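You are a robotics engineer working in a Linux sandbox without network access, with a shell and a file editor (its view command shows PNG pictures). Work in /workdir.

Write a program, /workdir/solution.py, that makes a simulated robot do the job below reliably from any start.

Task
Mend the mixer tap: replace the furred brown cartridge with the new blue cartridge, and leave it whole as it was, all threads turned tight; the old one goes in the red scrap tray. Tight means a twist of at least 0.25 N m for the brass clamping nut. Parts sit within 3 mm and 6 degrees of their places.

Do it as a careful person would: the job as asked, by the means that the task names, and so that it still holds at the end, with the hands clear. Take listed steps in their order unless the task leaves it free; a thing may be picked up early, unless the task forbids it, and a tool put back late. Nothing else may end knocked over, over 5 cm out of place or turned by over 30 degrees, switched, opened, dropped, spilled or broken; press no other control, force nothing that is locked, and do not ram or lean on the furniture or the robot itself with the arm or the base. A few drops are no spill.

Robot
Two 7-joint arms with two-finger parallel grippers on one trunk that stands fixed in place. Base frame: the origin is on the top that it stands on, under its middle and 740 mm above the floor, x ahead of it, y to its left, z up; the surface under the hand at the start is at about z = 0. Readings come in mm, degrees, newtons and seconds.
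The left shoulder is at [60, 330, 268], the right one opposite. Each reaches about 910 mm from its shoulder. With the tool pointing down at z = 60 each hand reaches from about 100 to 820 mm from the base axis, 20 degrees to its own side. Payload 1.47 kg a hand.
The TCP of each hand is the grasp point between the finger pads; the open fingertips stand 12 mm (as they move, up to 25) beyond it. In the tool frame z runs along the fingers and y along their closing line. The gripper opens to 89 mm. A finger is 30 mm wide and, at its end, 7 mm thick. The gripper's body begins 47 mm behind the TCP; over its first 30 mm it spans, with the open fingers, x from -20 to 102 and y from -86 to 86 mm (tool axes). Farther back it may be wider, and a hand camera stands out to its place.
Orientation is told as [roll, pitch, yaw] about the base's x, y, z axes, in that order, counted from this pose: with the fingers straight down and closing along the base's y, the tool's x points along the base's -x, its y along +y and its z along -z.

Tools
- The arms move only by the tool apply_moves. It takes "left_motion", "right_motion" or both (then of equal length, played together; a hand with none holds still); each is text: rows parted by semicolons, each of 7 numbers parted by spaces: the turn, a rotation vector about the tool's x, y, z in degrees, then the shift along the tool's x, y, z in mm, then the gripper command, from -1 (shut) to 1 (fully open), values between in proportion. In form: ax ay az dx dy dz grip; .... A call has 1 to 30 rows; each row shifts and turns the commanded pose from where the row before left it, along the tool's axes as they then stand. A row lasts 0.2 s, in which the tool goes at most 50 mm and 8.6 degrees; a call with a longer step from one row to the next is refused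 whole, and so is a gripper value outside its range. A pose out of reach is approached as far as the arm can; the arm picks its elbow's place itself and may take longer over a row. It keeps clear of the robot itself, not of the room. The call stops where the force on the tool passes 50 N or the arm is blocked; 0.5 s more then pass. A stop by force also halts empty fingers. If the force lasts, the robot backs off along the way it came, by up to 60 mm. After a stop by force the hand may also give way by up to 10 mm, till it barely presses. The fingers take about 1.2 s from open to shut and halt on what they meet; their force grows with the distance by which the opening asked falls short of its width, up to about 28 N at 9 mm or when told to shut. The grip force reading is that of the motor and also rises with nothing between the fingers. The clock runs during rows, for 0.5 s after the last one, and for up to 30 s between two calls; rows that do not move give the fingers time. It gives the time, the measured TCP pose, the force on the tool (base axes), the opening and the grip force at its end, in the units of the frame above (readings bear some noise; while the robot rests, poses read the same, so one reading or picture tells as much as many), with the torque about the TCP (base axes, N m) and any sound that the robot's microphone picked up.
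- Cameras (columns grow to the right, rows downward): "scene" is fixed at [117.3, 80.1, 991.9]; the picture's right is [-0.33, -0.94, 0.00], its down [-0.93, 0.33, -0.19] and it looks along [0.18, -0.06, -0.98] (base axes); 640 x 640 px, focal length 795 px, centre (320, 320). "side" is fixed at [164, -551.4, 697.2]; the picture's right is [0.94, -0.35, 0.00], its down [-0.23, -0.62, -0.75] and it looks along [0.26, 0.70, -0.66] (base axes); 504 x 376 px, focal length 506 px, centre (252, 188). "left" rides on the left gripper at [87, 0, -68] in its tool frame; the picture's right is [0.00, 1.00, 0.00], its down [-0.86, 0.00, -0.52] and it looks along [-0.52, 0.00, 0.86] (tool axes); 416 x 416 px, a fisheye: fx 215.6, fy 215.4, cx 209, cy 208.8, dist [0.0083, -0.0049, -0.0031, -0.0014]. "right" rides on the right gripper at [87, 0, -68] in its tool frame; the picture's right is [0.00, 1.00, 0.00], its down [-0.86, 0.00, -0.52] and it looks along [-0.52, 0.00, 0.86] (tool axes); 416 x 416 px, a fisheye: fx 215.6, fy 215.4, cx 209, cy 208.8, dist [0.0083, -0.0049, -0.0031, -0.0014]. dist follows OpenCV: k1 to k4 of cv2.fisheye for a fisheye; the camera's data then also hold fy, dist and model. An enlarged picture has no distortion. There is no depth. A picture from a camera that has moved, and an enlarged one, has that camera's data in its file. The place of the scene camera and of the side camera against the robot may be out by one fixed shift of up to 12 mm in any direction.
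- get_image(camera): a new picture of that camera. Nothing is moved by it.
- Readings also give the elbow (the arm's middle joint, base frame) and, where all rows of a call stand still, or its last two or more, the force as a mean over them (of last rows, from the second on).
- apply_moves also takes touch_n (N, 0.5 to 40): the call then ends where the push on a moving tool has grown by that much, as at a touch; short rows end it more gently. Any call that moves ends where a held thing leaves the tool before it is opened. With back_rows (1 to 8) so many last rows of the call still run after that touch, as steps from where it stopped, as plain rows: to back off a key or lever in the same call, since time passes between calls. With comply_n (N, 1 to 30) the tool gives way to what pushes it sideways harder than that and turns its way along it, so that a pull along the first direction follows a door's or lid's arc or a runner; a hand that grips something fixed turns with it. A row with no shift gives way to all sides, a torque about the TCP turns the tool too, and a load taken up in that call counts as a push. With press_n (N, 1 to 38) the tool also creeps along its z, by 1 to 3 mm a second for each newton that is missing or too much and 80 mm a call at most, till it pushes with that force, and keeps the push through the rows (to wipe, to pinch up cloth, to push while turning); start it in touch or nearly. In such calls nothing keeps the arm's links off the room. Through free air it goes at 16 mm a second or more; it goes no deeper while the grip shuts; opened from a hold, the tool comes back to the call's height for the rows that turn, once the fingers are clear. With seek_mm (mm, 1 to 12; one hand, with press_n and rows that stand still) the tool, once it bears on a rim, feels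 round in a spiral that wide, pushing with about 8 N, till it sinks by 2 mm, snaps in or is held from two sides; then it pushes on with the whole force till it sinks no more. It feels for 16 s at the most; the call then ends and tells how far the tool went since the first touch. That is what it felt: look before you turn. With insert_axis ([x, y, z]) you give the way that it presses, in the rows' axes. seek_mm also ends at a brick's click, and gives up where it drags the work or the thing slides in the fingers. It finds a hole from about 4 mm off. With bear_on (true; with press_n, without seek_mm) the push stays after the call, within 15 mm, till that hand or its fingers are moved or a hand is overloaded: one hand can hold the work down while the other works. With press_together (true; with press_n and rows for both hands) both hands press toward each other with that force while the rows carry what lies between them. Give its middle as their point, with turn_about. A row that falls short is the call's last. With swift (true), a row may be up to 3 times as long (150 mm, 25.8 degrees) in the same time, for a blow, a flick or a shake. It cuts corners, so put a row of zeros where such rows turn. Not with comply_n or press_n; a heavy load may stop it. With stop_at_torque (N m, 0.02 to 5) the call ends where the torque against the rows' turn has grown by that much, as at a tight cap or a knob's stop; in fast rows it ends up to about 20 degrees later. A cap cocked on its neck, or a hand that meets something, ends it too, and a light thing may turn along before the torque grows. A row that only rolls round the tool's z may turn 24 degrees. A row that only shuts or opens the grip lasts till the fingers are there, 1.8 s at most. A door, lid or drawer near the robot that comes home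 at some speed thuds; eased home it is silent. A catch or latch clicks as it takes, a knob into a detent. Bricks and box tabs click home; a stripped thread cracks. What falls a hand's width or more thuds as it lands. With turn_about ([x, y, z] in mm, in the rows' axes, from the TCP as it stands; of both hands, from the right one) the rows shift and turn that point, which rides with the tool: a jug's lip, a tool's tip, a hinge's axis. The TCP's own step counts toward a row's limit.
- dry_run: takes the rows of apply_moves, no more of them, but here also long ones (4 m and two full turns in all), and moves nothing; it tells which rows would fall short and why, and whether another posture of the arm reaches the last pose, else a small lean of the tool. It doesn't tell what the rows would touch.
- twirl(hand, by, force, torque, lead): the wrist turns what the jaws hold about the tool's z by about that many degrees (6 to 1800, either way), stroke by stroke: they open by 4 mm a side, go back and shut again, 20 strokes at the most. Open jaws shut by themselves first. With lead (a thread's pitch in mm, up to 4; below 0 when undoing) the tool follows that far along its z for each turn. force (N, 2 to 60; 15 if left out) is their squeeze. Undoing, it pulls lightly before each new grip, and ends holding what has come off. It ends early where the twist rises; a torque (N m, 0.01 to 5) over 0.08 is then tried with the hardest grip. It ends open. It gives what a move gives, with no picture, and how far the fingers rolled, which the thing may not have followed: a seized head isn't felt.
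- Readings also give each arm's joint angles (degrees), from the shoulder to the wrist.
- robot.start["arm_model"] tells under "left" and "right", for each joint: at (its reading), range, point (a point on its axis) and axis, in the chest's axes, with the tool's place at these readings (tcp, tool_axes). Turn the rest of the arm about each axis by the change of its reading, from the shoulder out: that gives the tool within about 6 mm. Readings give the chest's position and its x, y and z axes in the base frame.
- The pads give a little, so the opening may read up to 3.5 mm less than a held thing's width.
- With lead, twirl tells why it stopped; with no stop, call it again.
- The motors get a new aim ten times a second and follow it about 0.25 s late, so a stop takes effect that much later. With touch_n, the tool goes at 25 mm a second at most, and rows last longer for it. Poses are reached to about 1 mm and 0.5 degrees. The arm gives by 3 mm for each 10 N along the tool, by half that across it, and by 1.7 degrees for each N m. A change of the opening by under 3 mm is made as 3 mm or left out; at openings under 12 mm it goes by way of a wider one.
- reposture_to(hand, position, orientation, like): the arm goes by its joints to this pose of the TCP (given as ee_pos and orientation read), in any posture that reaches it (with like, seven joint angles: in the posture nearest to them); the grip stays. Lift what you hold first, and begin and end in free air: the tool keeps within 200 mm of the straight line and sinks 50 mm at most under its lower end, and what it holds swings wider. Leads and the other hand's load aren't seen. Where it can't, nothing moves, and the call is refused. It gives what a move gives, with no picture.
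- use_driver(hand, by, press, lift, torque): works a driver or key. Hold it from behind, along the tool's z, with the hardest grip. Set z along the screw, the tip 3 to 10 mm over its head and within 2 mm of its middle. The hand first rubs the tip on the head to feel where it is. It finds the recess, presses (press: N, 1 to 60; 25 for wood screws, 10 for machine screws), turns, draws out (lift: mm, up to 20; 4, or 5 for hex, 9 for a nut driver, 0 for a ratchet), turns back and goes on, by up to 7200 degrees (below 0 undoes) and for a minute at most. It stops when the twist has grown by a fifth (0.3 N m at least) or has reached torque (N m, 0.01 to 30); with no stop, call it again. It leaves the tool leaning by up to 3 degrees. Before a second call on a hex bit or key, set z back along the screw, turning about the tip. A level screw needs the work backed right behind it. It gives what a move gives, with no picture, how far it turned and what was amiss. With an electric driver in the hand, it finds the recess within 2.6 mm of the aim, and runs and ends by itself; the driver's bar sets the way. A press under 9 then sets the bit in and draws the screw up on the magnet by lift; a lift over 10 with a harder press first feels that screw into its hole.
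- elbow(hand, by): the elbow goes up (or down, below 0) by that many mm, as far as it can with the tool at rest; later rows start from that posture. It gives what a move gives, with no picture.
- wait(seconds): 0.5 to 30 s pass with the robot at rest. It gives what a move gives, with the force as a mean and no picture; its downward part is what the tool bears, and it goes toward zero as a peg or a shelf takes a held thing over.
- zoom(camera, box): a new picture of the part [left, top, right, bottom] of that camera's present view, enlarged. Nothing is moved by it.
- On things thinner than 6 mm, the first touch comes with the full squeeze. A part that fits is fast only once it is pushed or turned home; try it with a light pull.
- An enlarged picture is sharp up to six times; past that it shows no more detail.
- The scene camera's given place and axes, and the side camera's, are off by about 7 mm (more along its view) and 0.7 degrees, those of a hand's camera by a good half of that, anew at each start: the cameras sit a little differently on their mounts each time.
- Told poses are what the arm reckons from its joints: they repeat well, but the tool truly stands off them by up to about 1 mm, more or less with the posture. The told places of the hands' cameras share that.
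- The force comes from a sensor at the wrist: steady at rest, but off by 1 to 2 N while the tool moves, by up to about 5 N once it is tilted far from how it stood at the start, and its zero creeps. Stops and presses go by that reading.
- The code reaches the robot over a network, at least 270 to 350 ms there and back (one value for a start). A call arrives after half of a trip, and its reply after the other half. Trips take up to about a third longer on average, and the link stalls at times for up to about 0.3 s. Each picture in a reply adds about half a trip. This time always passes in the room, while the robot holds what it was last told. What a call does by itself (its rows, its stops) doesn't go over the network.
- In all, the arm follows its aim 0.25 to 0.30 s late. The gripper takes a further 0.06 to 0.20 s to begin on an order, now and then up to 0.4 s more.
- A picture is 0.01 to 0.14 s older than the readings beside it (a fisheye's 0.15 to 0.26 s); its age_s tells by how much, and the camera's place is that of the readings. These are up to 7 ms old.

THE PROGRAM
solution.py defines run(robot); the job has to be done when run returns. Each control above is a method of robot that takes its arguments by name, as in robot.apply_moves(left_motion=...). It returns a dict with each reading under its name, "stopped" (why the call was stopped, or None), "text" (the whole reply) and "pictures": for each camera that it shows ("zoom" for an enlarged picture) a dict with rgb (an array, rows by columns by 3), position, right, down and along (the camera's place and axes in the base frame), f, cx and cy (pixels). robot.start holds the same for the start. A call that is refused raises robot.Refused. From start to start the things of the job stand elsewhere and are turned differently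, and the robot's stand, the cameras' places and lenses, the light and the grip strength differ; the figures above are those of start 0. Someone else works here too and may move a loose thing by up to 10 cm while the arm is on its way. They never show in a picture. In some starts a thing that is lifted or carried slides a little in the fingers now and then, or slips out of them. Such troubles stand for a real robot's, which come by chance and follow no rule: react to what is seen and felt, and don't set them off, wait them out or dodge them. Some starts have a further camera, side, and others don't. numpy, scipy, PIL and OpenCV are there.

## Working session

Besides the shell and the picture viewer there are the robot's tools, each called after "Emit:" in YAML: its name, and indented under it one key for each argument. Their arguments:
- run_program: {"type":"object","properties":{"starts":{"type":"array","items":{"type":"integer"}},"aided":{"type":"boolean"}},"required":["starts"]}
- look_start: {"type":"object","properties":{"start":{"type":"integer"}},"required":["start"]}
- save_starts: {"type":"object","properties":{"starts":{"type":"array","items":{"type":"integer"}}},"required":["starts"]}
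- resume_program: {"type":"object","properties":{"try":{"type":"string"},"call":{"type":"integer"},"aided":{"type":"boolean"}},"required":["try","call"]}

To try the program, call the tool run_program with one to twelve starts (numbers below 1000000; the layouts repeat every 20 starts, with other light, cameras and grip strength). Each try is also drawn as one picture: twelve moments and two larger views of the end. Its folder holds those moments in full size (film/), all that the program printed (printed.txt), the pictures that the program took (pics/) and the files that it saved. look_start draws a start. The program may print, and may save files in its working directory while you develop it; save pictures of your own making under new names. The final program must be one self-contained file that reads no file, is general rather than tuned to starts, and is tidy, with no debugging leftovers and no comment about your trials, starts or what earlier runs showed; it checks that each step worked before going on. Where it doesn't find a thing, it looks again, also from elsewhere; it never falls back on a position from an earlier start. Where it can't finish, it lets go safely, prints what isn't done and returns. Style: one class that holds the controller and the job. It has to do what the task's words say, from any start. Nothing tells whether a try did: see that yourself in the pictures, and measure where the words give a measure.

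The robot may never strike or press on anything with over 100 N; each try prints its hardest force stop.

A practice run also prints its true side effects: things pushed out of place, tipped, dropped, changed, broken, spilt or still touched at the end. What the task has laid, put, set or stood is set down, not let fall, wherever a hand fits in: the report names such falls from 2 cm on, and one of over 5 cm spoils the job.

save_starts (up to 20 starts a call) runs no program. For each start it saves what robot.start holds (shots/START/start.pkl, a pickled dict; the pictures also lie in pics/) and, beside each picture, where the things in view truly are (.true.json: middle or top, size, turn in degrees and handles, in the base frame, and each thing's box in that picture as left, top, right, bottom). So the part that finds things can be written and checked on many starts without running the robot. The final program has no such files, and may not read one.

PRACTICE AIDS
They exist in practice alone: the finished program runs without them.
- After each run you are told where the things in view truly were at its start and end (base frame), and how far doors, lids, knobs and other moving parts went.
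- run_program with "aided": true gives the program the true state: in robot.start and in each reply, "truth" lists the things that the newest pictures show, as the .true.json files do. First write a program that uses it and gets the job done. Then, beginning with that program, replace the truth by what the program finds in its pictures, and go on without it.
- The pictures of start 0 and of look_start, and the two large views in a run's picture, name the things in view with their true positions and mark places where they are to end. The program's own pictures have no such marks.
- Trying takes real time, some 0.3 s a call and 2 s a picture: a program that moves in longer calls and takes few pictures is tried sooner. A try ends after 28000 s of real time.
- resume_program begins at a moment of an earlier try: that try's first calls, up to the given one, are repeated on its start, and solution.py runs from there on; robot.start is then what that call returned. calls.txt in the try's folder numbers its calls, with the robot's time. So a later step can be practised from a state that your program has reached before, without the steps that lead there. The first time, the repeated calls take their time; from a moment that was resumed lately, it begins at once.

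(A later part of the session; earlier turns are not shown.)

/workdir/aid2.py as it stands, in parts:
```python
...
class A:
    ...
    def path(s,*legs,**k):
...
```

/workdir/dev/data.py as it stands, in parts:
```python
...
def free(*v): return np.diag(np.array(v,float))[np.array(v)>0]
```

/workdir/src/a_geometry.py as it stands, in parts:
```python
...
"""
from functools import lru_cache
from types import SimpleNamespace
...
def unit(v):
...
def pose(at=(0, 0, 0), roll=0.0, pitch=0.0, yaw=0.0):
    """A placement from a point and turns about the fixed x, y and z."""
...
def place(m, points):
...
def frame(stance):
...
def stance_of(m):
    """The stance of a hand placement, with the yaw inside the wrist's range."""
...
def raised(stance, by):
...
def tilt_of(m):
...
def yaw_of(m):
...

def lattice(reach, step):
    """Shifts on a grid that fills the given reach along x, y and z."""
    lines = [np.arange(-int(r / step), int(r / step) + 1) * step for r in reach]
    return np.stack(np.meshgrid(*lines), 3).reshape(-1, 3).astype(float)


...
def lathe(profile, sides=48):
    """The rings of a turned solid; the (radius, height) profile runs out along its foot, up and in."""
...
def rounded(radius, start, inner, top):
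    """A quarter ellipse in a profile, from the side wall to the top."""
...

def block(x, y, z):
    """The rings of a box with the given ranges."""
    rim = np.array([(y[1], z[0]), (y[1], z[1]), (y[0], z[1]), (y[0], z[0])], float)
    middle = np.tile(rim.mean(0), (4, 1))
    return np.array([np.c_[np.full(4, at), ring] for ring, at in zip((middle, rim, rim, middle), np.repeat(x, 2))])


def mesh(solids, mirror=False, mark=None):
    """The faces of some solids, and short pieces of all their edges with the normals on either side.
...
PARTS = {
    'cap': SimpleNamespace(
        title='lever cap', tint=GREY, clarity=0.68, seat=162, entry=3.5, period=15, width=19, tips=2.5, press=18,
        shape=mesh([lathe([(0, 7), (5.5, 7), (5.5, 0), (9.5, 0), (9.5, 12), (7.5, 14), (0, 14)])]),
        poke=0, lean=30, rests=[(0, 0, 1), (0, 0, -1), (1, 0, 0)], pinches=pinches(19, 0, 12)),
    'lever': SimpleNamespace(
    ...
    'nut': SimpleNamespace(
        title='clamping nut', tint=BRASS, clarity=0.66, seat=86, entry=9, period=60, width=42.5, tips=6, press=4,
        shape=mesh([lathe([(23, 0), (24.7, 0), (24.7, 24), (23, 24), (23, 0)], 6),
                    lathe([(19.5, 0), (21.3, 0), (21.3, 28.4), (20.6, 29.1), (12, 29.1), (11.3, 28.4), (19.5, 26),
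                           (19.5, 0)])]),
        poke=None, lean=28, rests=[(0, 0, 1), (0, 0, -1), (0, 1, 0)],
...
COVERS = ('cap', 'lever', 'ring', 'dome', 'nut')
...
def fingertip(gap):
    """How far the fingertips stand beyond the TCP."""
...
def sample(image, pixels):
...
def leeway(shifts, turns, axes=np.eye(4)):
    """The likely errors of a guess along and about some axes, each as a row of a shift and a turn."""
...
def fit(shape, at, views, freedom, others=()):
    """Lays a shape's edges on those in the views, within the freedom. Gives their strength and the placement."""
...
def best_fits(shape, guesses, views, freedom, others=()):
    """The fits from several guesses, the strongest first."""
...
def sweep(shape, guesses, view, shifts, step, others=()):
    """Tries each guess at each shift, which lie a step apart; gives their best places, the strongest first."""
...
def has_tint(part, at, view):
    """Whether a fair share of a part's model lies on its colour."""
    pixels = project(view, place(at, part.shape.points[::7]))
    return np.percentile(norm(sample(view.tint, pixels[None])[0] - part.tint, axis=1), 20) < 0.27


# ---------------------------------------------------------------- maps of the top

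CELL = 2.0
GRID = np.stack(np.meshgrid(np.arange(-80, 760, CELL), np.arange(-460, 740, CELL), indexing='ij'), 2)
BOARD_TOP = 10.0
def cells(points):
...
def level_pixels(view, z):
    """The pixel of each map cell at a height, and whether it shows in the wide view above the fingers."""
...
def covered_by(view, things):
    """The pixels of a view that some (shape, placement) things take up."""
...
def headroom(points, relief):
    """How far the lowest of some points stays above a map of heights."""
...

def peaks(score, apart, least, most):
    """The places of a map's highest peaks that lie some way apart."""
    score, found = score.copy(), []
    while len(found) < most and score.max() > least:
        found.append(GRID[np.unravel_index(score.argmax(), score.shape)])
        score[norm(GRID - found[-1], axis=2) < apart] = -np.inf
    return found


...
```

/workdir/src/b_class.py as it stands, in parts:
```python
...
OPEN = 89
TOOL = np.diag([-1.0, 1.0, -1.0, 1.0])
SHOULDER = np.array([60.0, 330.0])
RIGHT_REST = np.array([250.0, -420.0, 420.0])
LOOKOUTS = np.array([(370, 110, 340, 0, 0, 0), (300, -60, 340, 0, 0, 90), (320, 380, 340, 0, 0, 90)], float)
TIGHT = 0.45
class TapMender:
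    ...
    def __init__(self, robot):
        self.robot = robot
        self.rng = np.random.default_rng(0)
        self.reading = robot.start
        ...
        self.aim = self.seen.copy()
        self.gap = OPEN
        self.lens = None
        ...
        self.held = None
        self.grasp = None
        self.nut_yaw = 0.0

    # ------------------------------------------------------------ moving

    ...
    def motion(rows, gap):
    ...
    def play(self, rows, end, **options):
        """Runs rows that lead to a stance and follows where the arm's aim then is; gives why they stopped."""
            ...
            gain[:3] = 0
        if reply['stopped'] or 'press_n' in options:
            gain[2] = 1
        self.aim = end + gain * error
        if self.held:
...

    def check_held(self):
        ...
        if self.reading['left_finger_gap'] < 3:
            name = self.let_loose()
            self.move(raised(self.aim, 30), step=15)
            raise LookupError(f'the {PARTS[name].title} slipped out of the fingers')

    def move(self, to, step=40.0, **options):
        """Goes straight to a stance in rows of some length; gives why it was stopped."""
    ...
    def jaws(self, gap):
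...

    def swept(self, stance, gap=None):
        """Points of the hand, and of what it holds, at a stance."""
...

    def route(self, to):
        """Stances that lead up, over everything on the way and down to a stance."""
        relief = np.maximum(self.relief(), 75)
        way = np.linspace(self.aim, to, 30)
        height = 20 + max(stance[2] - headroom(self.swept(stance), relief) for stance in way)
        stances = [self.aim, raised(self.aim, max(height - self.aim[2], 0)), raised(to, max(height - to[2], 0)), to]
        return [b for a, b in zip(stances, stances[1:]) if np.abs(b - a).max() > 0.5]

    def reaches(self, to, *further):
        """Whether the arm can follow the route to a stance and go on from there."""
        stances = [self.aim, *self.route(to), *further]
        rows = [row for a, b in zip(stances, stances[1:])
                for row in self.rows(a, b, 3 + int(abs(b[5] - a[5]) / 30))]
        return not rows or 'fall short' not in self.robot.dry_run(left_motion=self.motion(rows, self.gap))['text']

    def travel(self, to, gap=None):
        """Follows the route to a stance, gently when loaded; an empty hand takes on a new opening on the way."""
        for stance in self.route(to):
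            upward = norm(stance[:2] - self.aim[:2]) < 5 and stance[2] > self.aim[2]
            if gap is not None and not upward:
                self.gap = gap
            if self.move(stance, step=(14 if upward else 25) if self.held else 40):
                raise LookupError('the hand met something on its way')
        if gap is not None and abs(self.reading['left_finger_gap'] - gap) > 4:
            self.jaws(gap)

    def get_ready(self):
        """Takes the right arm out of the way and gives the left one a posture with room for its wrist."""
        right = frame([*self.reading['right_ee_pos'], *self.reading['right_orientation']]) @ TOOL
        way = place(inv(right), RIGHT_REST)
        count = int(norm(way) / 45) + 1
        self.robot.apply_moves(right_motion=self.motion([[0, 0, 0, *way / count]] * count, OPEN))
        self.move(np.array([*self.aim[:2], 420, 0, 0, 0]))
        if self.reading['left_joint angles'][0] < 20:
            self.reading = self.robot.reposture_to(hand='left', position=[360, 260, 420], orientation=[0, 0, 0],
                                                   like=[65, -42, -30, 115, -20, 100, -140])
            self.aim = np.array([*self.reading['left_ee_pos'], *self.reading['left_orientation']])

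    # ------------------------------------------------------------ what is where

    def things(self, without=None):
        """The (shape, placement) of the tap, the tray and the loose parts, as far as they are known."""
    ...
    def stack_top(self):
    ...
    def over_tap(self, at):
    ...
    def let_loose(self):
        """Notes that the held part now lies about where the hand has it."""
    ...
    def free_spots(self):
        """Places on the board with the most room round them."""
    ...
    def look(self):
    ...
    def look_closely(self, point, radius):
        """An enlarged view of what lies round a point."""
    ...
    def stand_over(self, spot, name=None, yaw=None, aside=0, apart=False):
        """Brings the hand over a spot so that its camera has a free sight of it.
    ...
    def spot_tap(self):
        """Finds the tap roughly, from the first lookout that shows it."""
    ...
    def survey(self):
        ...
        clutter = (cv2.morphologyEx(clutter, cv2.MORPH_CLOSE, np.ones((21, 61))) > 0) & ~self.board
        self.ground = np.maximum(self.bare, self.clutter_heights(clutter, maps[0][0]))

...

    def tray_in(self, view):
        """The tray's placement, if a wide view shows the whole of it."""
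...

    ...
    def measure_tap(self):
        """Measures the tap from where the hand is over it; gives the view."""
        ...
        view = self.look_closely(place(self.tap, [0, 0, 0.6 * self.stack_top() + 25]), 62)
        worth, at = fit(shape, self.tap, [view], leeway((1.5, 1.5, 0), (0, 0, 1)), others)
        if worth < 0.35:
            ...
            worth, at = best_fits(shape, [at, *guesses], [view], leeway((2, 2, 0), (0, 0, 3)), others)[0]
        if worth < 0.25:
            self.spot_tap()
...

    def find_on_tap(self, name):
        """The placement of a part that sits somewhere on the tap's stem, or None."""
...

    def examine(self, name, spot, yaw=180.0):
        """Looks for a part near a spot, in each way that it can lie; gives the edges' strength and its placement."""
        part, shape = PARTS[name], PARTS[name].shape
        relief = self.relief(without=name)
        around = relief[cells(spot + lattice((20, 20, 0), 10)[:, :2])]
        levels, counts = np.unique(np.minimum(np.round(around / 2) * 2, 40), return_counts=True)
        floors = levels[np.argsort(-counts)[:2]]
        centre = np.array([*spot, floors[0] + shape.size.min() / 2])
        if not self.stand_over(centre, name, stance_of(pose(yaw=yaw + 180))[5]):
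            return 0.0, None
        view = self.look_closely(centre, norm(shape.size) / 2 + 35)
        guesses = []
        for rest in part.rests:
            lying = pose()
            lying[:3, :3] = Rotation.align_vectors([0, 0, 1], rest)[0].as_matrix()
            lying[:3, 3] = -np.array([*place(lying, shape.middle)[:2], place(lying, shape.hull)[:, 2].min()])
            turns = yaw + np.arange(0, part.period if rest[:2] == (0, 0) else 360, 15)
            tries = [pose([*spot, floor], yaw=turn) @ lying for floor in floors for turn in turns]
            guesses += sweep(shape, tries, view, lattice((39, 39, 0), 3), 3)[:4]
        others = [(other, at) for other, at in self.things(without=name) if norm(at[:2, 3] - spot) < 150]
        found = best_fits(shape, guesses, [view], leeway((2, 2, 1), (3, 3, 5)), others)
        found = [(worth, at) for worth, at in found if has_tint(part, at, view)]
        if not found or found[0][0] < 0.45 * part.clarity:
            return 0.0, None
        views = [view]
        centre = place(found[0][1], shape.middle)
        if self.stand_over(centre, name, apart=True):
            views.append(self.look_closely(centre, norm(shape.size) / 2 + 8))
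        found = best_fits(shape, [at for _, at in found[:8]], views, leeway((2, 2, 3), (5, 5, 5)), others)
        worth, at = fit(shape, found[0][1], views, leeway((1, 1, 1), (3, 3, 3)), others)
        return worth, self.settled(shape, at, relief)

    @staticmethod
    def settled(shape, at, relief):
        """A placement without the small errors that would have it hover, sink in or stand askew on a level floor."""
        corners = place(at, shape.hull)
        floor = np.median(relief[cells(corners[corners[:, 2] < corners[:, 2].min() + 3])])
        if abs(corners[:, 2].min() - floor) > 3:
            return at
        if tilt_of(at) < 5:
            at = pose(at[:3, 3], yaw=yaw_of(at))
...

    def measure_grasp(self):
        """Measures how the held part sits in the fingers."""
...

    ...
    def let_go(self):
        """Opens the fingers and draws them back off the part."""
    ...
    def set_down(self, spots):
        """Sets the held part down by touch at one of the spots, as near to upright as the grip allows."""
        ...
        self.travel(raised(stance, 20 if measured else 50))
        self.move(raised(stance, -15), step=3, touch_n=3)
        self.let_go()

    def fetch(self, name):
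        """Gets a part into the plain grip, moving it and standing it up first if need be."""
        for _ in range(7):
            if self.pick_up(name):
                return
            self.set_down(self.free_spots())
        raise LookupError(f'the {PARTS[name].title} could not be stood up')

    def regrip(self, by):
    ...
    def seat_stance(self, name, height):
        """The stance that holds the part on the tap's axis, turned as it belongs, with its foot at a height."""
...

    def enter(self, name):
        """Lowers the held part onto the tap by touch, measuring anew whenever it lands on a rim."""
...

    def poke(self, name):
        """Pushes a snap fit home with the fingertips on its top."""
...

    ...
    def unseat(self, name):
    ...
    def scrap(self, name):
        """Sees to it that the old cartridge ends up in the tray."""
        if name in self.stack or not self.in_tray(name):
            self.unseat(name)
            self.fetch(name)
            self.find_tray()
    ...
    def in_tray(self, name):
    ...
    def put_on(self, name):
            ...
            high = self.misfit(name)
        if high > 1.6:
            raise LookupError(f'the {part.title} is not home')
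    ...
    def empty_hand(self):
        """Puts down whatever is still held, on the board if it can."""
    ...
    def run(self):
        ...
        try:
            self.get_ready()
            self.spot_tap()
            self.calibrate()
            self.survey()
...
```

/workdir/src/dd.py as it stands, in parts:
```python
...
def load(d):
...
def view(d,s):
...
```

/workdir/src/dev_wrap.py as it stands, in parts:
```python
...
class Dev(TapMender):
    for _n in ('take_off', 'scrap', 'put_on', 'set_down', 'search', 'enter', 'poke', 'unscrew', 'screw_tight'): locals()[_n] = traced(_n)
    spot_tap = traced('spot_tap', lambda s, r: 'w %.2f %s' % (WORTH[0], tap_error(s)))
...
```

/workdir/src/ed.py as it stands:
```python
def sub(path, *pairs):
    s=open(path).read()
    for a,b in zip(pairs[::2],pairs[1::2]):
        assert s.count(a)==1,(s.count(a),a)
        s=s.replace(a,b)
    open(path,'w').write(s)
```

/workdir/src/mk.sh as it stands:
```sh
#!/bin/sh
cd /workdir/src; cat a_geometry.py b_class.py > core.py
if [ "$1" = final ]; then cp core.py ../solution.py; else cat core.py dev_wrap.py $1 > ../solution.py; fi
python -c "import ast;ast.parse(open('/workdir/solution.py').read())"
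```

View /workdir/v/a.png

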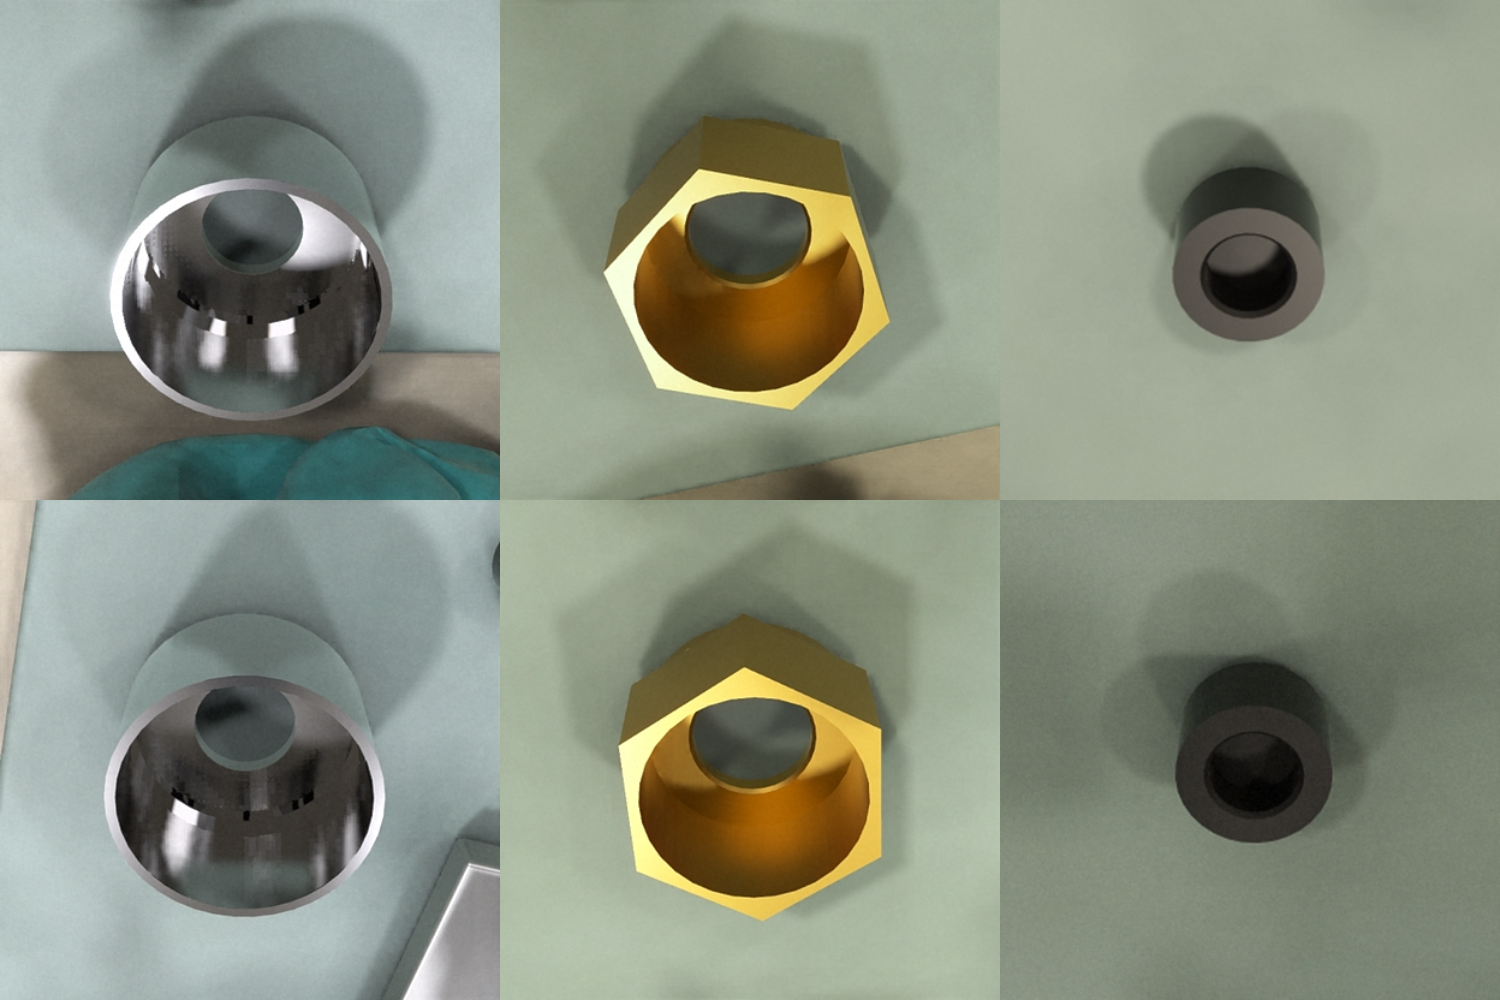

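```bash
cd /workdir/src; cat > /tmp/e1.py <<'E'
import sys; sys.path.insert(0,'/workdir/src')
from ed import sub
sub('a_geometry.py',
'''def block(x, y, z):''','''def hexagon(rings, which):
    """A turned solid with some of its rings drawn out to hexagons."""
    angle = np.degrees(np.arctan2(rings[0, :, 1], rings[0, :, 0]))
    rings[which, :, :2] /= np.cos(np.radians(angle % 60 - 30))[:, None]
    return rings


def block(x, y, z):''',
'''mesh([lathe([(0, 7), (5.5, 7), (5.5, 0), (9.5, 0), (9.5, 12), (7.5, 14), (0, 14)])]),''',
'''mesh([lathe([*rounded(6, 0, 0, 7)[::-1], (9.5, 0), (9.5, 12), (7.5, 14), (0, 14)])]),''',
'''        shape=mesh([lathe([(23, 0), (24.7, 0), (24.7, 24), (23, 24), (23, 0)], 6),
                    lathe([(19.5, 0), (21.3, 0), (21.3, 28.4), (20.6, 29.1), (12, 29.1), (11.3, 28.4), (19.5, 26),
                           (19.5, 0)])]),''',
'''        shape=mesh([hexagon(lathe([(19.5, 0), (21.4, 0), (21.4, 24), (21.3, 24), (21.3, 28.4), (20.6, 29.1), (12, 29.1),
                                   (11.3, 28.4), *rounded(19.5, 20, 11.3, 26)[::-1], (19.5, 0)]), [1, 2])]),''',
'seat=86, entry=9,','seat=86, entry=11,',
'axis=1), 20) < 0.27','axis=1), 10) < 0.27',
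'''def lattice(reach, step):''','''def is_near(a, b, mm, degrees):
    """Whether two stances agree within a distance and a turn."""
    error = inv(frame(a)) @ frame(b)
    return norm(error[:3, 3]) < mm and Rotation.from_matrix(error[:3, :3]).magnitude() < np.radians(degrees)


def lattice(reach, step):''',
'''def peaks(score, apart, least, most):''','''def hover(shape, at, relief):
    """How far a shape's lowest points are above the floor under them; below 0 if they are sunk in it."""
    corners = place(at, shape.hull)
    lowest = corners[:, 2].min()
    return float(lowest - np.median(relief[cells(corners[corners[:, 2] < lowest + 3])]))


def settled(shape, at, relief):
    """A placement without the small errors that would have it hover, sink in or stand askew on a level floor."""
    if abs(hover(shape, at, relief)) > 3:
        return at
    floor = place(at, shape.hull)[:, 2].min() - hover(shape, at, relief)
    if tilt_of(at) < 5:
        at = pose(at[:3, 3], yaw=yaw_of(at))
    return pose([0, 0, floor - place(at, shape.hull)[:, 2].min()]) @ at


def peaks(score, apart, least, most):''',
'''# ---------------------------------------------------------------- maps of the top
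''','''def lying_fits(part, spot, yaw, floors, view, others):
    """Fits of a part near a spot, in each way that it can lie on floors of some heights; the strongest first."""
    shape, guesses = part.shape, []
    for rest in part.rests:
        lying = pose()
        lying[:3, :3] = Rotation.align_vectors([0, 0, 1], rest)[0].as_matrix()
        lying[:3, 3] = -np.array([*place(lying, shape.middle)[:2], place(lying, shape.hull)[:, 2].min()])
        turns = yaw + np.arange(0, part.period if rest[:2] == (0, 0) else 360, 15)
        tries = [pose([*spot, floor], yaw=turn) @ lying for floor in floors for turn in turns]
        guesses += sweep(shape, tries, view, lattice((39, 39, 0), 3), 3)[:4]
    found = best_fits(shape, guesses, [view], leeway((2, 2, 1), (3, 3, 5)), others)
    return [at for worth, at in found if found[0][0] > 0.45 * part.clarity and has_tint(part, at, view)]


# ---------------------------------------------------------------- maps of the top
''')

s=open('b_class.py').read()
def cut(a,b): 
    i=s.index(a); return s[i:s.index(b,i)]
sub('b_class.py',
'''        self.grasp = None
        self.nut_yaw = 0.0
''','''        self.grasp = None
        self.fallen = set()
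        self.nut_yaw = 0.0
''',
'''        if reply['stopped'] or 'press_n' in options:
            gain[2] = 1
''','''        if reply['stopped'] or 'press_n' in options:
            gain[0 if 'comply_n' in options else 2:3] = 1
''',
'''            name = self.let_loose()
            self.move(''','''            name = self.let_loose()
            self.fallen.add(name)
            self.move(''',
cut('    def route(self, to):','    # ------------------------------------------------------------ what is where'),
'''    def route(self, to):
        """Stances that lead up, over everything on the way and down to a stance; the hand goes far only upright."""
        way = [self.aim, to]
        if max(tilt_of(frame(stance)) for stance in way) > 26 and not is_near(self.aim, raised(to, self.aim[2] - to[2]), 40, 20):
            way[1:1] = [stance * [1, 1, 1, 0, 0, 1] for stance in way]
        relief = np.maximum(self.relief(), 75)
        height = 20 + max(stance[2] - headroom(self.swept(stance), relief)
                          for a, b in zip(way, way[1:]) for stance in np.linspace(a, b, 30))
        stances = [self.aim, *(raised(stance, max(height - stance[2], 0)) for stance in way), to]
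        return [b for a, b in zip(stances, stances[1:]) if np.abs(b - a).max() > 0.5]

    def reaches(self, to, *further):
        """Whether the arm can follow the route to a stance and go on from there, without turning its wrist over."""
        if frame(to)[:2, 2] @ unit(SHOULDER - to[:2]) > 0.35:
            return False
        stances = [self.aim, *self.route(to), *further]
        rows = [row for a, b in zip(stances, stances[1:])
                for row in self.rows(a, b, 2 + int(np.abs(b - a)[3:].max() / 30))]
        return not rows or 'fall short' not in self.robot.dry_run(left_motion=self.motion(rows, self.gap))['text']

    def travel(self, to, gap=None):
        """Follows the route to a stance, gently when loaded; an empty hand takes on a new opening on the way."""
        for stance in self.route(to):
            upward = norm(stance[:2] - self.aim[:2]) < 5 and stance[2] > self.aim[2]
            if gap is not None and not upward:
                self.gap = gap
            if self.move(stance, step=(14 if upward else 25) if self.held else 40):
                raise LookupError('the hand met something on its way')
            if not is_near(self.seen, stance, 10, 5):
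                raise LookupError('the arm fell short')
        if gap is not None and abs(self.reading['left_finger_gap'] - gap) > 4:
            self.jaws(gap)

    def clear_right_arm(self):
        right = frame([*self.reading['right_ee_pos'], *self.reading['right_orientation']]) @ TOOL
        way = place(inv(right), RIGHT_REST)
        count = int(norm(way) / 45) + 1
        self.robot.apply_moves(right_motion=self.motion([[0, 0, 0, *way / count]] * count, OPEN))

    def get_ready(self):
        """Brings the arm high over the top, in a posture with room for its wrist."""
        self.move(raised(self.aim, max(READY[2] - self.aim[2], 0)))
        with suppress(self.robot.Refused):
            self.reading = self.robot.reposture_to(hand='left', position=READY, orientation=[0, 0, 0], like=POSTURE)
            self.seen = stance_of(frame([*self.reading['left_ee_pos'], *self.reading['left_orientation']]))
            self.aim = self.seen.copy()

''',
'''LOOKOUTS = np''','''READY, POSTURE = [360, 260, 420], [65, -42, -30, 115, -20, 100, -140]
LOOKOUTS = np''',
cut('''        self.ground = np.maximum(self.bare, self.clutter_heights''','    def tray_in('),
'''        heaps = np.minimum(1.5 * CELL * distance_transform_edt(clutter), 90)
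        # Beyond the board's far edge room is left for a pale sheet that leans back and hardly shows against the top.
        beyond = (GRID - at[:2, 3]) @ at[:2, 1] * np.sign(at[0, 1]) - sides[1] / 2
        self.ground = np.max([self.bare, heaps, np.minimum(1.5 * (beyond - 15), 280)], 0).astype(np.float32)

''',
cut('''        worth, at = fit(shape, self.tap, [view], leeway((1.5''','''        if worth < 0.25:'''),
'''        for reach, turns in ((8, [0]), (40, range(-24, 25, 6))):
            guesses = [self.tap @ pose(yaw=turn) for turn in turns]
            guesses = sweep(shape, guesses, view, lattice((reach, reach, 0), reach / 16), reach / 16)[:3]
            freedom = leeway((1.5, 1.5, 0), (0, 0, 1 + reach / 20))
            worth, at = best_fits(shape, [self.tap, *guesses], [view], freedom, others)[0]
            if worth > 0.35:
                break
''',
cut('    def examine(self','    def measure_grasp('),
'''    def examine(self, name, spot, yaw=180.0):
        """Looks for a part near a spot, from two sides; gives how well it shows and its placement, or None."""
        part, shape = PARTS[name], PARTS[name].shape
        relief = self.relief(name, self.bare)
        others = [(other, at) for other, at in self.things(without=name) if norm(at[:2, 3] - spot) < 150]
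        around = relief[cells(spot + lattice((20, 20, 0), 10)[:, :2])]
        levels, counts = np.unique(np.minimum(np.round(around / 2) * 2, 40), return_counts=True)
        floors = levels[np.argsort(-counts)[:2]]
        centre = np.array([*spot, floors[0] + shape.size.min() / 2])
        if not self.stand_over(centre, name, stance_of(pose(yaw=yaw + 180))[5]):
            return 0.0, None
        for _ in range(3):
            views = [self.look_closely(centre, norm(shape.size) / 2 + 35)]
            guesses = lying_fits(part, centre[:2], yaw, floors, views[0], others)[:8]
            if not guesses:
                return 0.0, None
            aimed, centre = centre, place(guesses[0], shape.middle)
            if norm(centre[:2] - aimed[:2]) < 20:
                break
        if self.stand_over(centre, name, apart=True):
            views.append(self.look_closely(centre, norm(shape.size) / 2 + 15))
            depths = np.outer(np.arange(-18, 30, 1.5), unit(views[0].at[:3, 3] - centre))
            guesses += sweep(shape, guesses, views[1], depths, 1.5)[:4]

        def credit(found):
            worth, at = found
            return worth + 0.04 * (tilt_of(at) < 10) - np.clip(0.03 * (abs(hover(shape, at, relief)) - 3), 0, 0.15)

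        at = max(best_fits(shape, guesses, views, leeway((2, 2, 3), (5, 5, 5)), others), key=credit)[1]
        found = fit(shape, at, views, leeway((1, 1, 1), (3, 3, 3)), others)
        return credit(found), settled(shape, found[1], relief)

    def leads(self, name, near, view, before, anywhere):
        """Spots in reach that have a part's colour, have changed since the survey and, unless anywhere, are free."""
        score = np.exp(-norm(view.tint - PARTS[name].tint, axis=2) ** 2 / 0.3 ** 2)
        if name != 'new':
            tone, beside = view.tone - np.median(view.tone - before.tone, (0, 1)), np.ones((3, 3))
            change = np.maximum(tone - cv2.dilate(before.tone, beside), cv2.erode(before.tone, beside) - tone).max(2)
            score = np.clip(change / 0.25 - 0.3, 0, 1) * (score + 0.2)
        known = [(PARTS['dome'].shape, self.tap @ pose([0, 0, z])) for z in (82, 135)]
        known.append((PARTS['lever'].shape, self.tap @ pose([0, 0, PARTS['lever'].seat])))
        known += [(PARTS[other].shape, at) for other, at in self.places.items() if other != name and not anywhere]
        pixels, shows = level_pixels(view, BOARD_TOP + 12)
        shows &= (self.ground < 100) & (norm(GRID - SHOULDER, axis=2) < 690)
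        score = sample((score * (1 - covered_by(view, known))).astype(np.float32), pixels) * shows
        return peaks(cv2.GaussianBlur(score, (0, 0), 4) / (1 + norm(GRID - near, axis=2) / 400), 45, 0.05, 4)

    def search(self, name, near, best):
        """Looks for a part from every lookout, to better the best find so far, first near a spot."""
        good, tried = 0.65 * PARTS[name].clarity, []
        for anywhere in (False, True):
            for stance, before in sorted(self.lookouts, key=lambda lookout: norm(lookout[0][:2] - near)):
                self.travel(stance, OPEN)
                for spot in self.leads(name, near, self.look(), before, anywhere):
                    if all(norm(spot - other) > 20 for other in tried):
                        tried.append(spot)
                        with suppress(LookupError):
                            best = max(best, self.examine(name, spot), key=lambda found: found[0])
                        if best[0] > good:
                            return best[1]
            at = self.find_on_tap(name) if not anywhere and name not in self.stack else None
            if at is not None:
                return at
        if best[0] < 0.7 * good:
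            raise LookupError(f'the {PARTS[name].title} was not found')
        return best[1]

    def find(self, name):
        """Where a loose part is now: it is looked for where it was last, then everywhere."""
        part, last = PARTS[name], self.places.get(name)
        near = self.tap[:2, 3] if last is None else place(last, part.shape.middle)[:2]
        worth, at = 0.0, None
        if last is not None and self.over_tap(last):
            at = self.find_on_tap(name)
            worth = float(at is not None)
        elif last is not None:
            worth, at = self.examine(name, near, yaw_of(last))
        self.places[name] = at if worth > 0.65 * part.clarity else self.search(name, near, (worth, at))
        return self.places[name]

''',
'''        self.move(raised(stance, -15), step=3, touch_n=3)
        self.let_go()
''','''        self.move(raised(stance, -15), step=3, touch_n=3)
        if measured and self.aim[2] > stance[2] + 14:
            self.ground[norm(GRID - spot, axis=2) < 15] = self.aim[2] - stance[2] + BOARD_TOP
            raise LookupError(f'something lies where the {PARTS[self.held].title} was to go')
        self.let_go()
''',
'''            self.set_down(self.free_spots())
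        raise LookupError(f'the {PARTS[name].title} could not''','''            self.set_down(self.free_spots())
            self.get_ready()
        raise LookupError(f'the {PARTS[name].title} could not''',
cut('    def enter(self, name):','    def poke('),
'''    def feel_in(self, name, seated):
        """Lowers the held part by touch toward its seat, edging off any rim; tells whether it has gone on."""
        for _ in range(7):
            unloaded = self.load()
            self.move(np.array([*self.aim[:2], seated[2] - 4, *seated[3:]]), step=3, touch_n=4)
            rim = self.aim[2]
            if rim < seated[2] + PARTS[name].entry:
                return True
            self.play([[0] * 6] * 5, self.aim, press_n=7, comply_n=2)
            if self.aim[2] > rim - 2.5:
                # A cover bears on the side that it has to go to, a cartridge on the other.
                force, torque = self.load() - unloaded
                x, y, _ = 1000 * torque - np.cross(frame(self.seen)[:3, :3] @ self.grasp[:3, 3], force)
                hop = (0.7 if name in COVERS else -0.7) * unit(np.array([-y, x]))
                self.move(self.aim + [*hop, 3, 0, 0, 0], step=3)
        return False

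    def enter(self, name):
        """Lines the held part up over the tap and lowers it on; where that fails it measures anew."""
        part, top = PARTS[name], self.stack_top()
        for _ in range(3):
            self.travel(self.seat_stance(name, top + 40))
            measured = self.measure_grasp()
            offset = place(self.grasp, [0, 0, part.tips]) - [0, 0, -fingertip(part.width)]
            if not measured or tilt_of(self.grasp) > 15 or norm(offset) > 9:
                raise LookupError(f'the {part.title} sits badly in the fingers')
            self.measure_tap()
            for height in (top + 14, top + 5):
                self.move(self.seat_stance(name, height), step=12)
            if self.feel_in(name, self.seat_stance(name, part.seat)):
                return
        raise LookupError(f'the {part.title} would not go on')

''',
'''    def swept(self''','''    def load(self):
        """The force on the hand and the torque about its TCP."""
        return np.array([self.reading['left_force'], self.reading['left_ft_torque']])

    def swept(self''',
'''        if name in self.stack or not self.in_tray(name):
            self.unseat(name)
''','''        if name in self.stack or name in self.fallen or not self.in_tray(name):
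            self.fallen.discard(name)
            self.unseat(name)
''',
'if high > 1.6:','if high > 2.0:',
'''        for _ in range(7):
            try:
                self.empty_hand()
                return step(name)
''','''        for again in range(8):
            try:
                self.empty_hand()
                if again:
                    self.get_ready()
                return step(name)
''',
'''            self.get_ready()
            self.spot_tap()
''','''            self.clear_right_arm()
            self.get_ready()
            self.spot_tap()
''')
sub('a_geometry.py','from functools import lru_cache','from contextlib import suppress\nfrom functools import lru_cache')
sub('dev_wrap.py',"'enter', 'poke',","'enter', 'get_ready', 'poke',")
E
python /tmp/e1.py && ./mk.sh && python -c "import core" && awk 'length>120' core.py
```

```text
    return float(np.interp(gap, [0, 12, 20, 30, 40, 50, 60, 75, 89], [25, 25.6, 25.7, 25.3, 24.6, 23.3, 21.4, 17.5, 12.3]))
        hits += list((norm(sample(view.tint, project(view, points)[None])[0] - shape.mark[1], axis=1) < 0.45)[open_to_view])
        return self.play([[0, 0, -by / count, 0, 0, -rise / count]] * count, self.aim + [0, 0, rise, 0, 0, by], **options)
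        if max(tilt_of(frame(stance)) for stance in way) > 26 and not is_near(self.aim, raised(to, self.aim[2] - to[2]), 40, 20):
        worth, at = best_fits(part.shape, seats, views, leeway((0.4, 0.4, 2), (0.5, 0.5, 5 * (len(turns) > 1))), others)[0]
        guesses = [self.tap @ pose([0, 0, part.seat + span]) @ tilt @ pose(yaw=turn) for tilt in tilts for turn in turns]
        worth, at = best_fits(part.shape, [at, *guesses], views, leeway((2, 2, 3), (4, 4, 5 * (len(turns) > 1))), others)[0]
```

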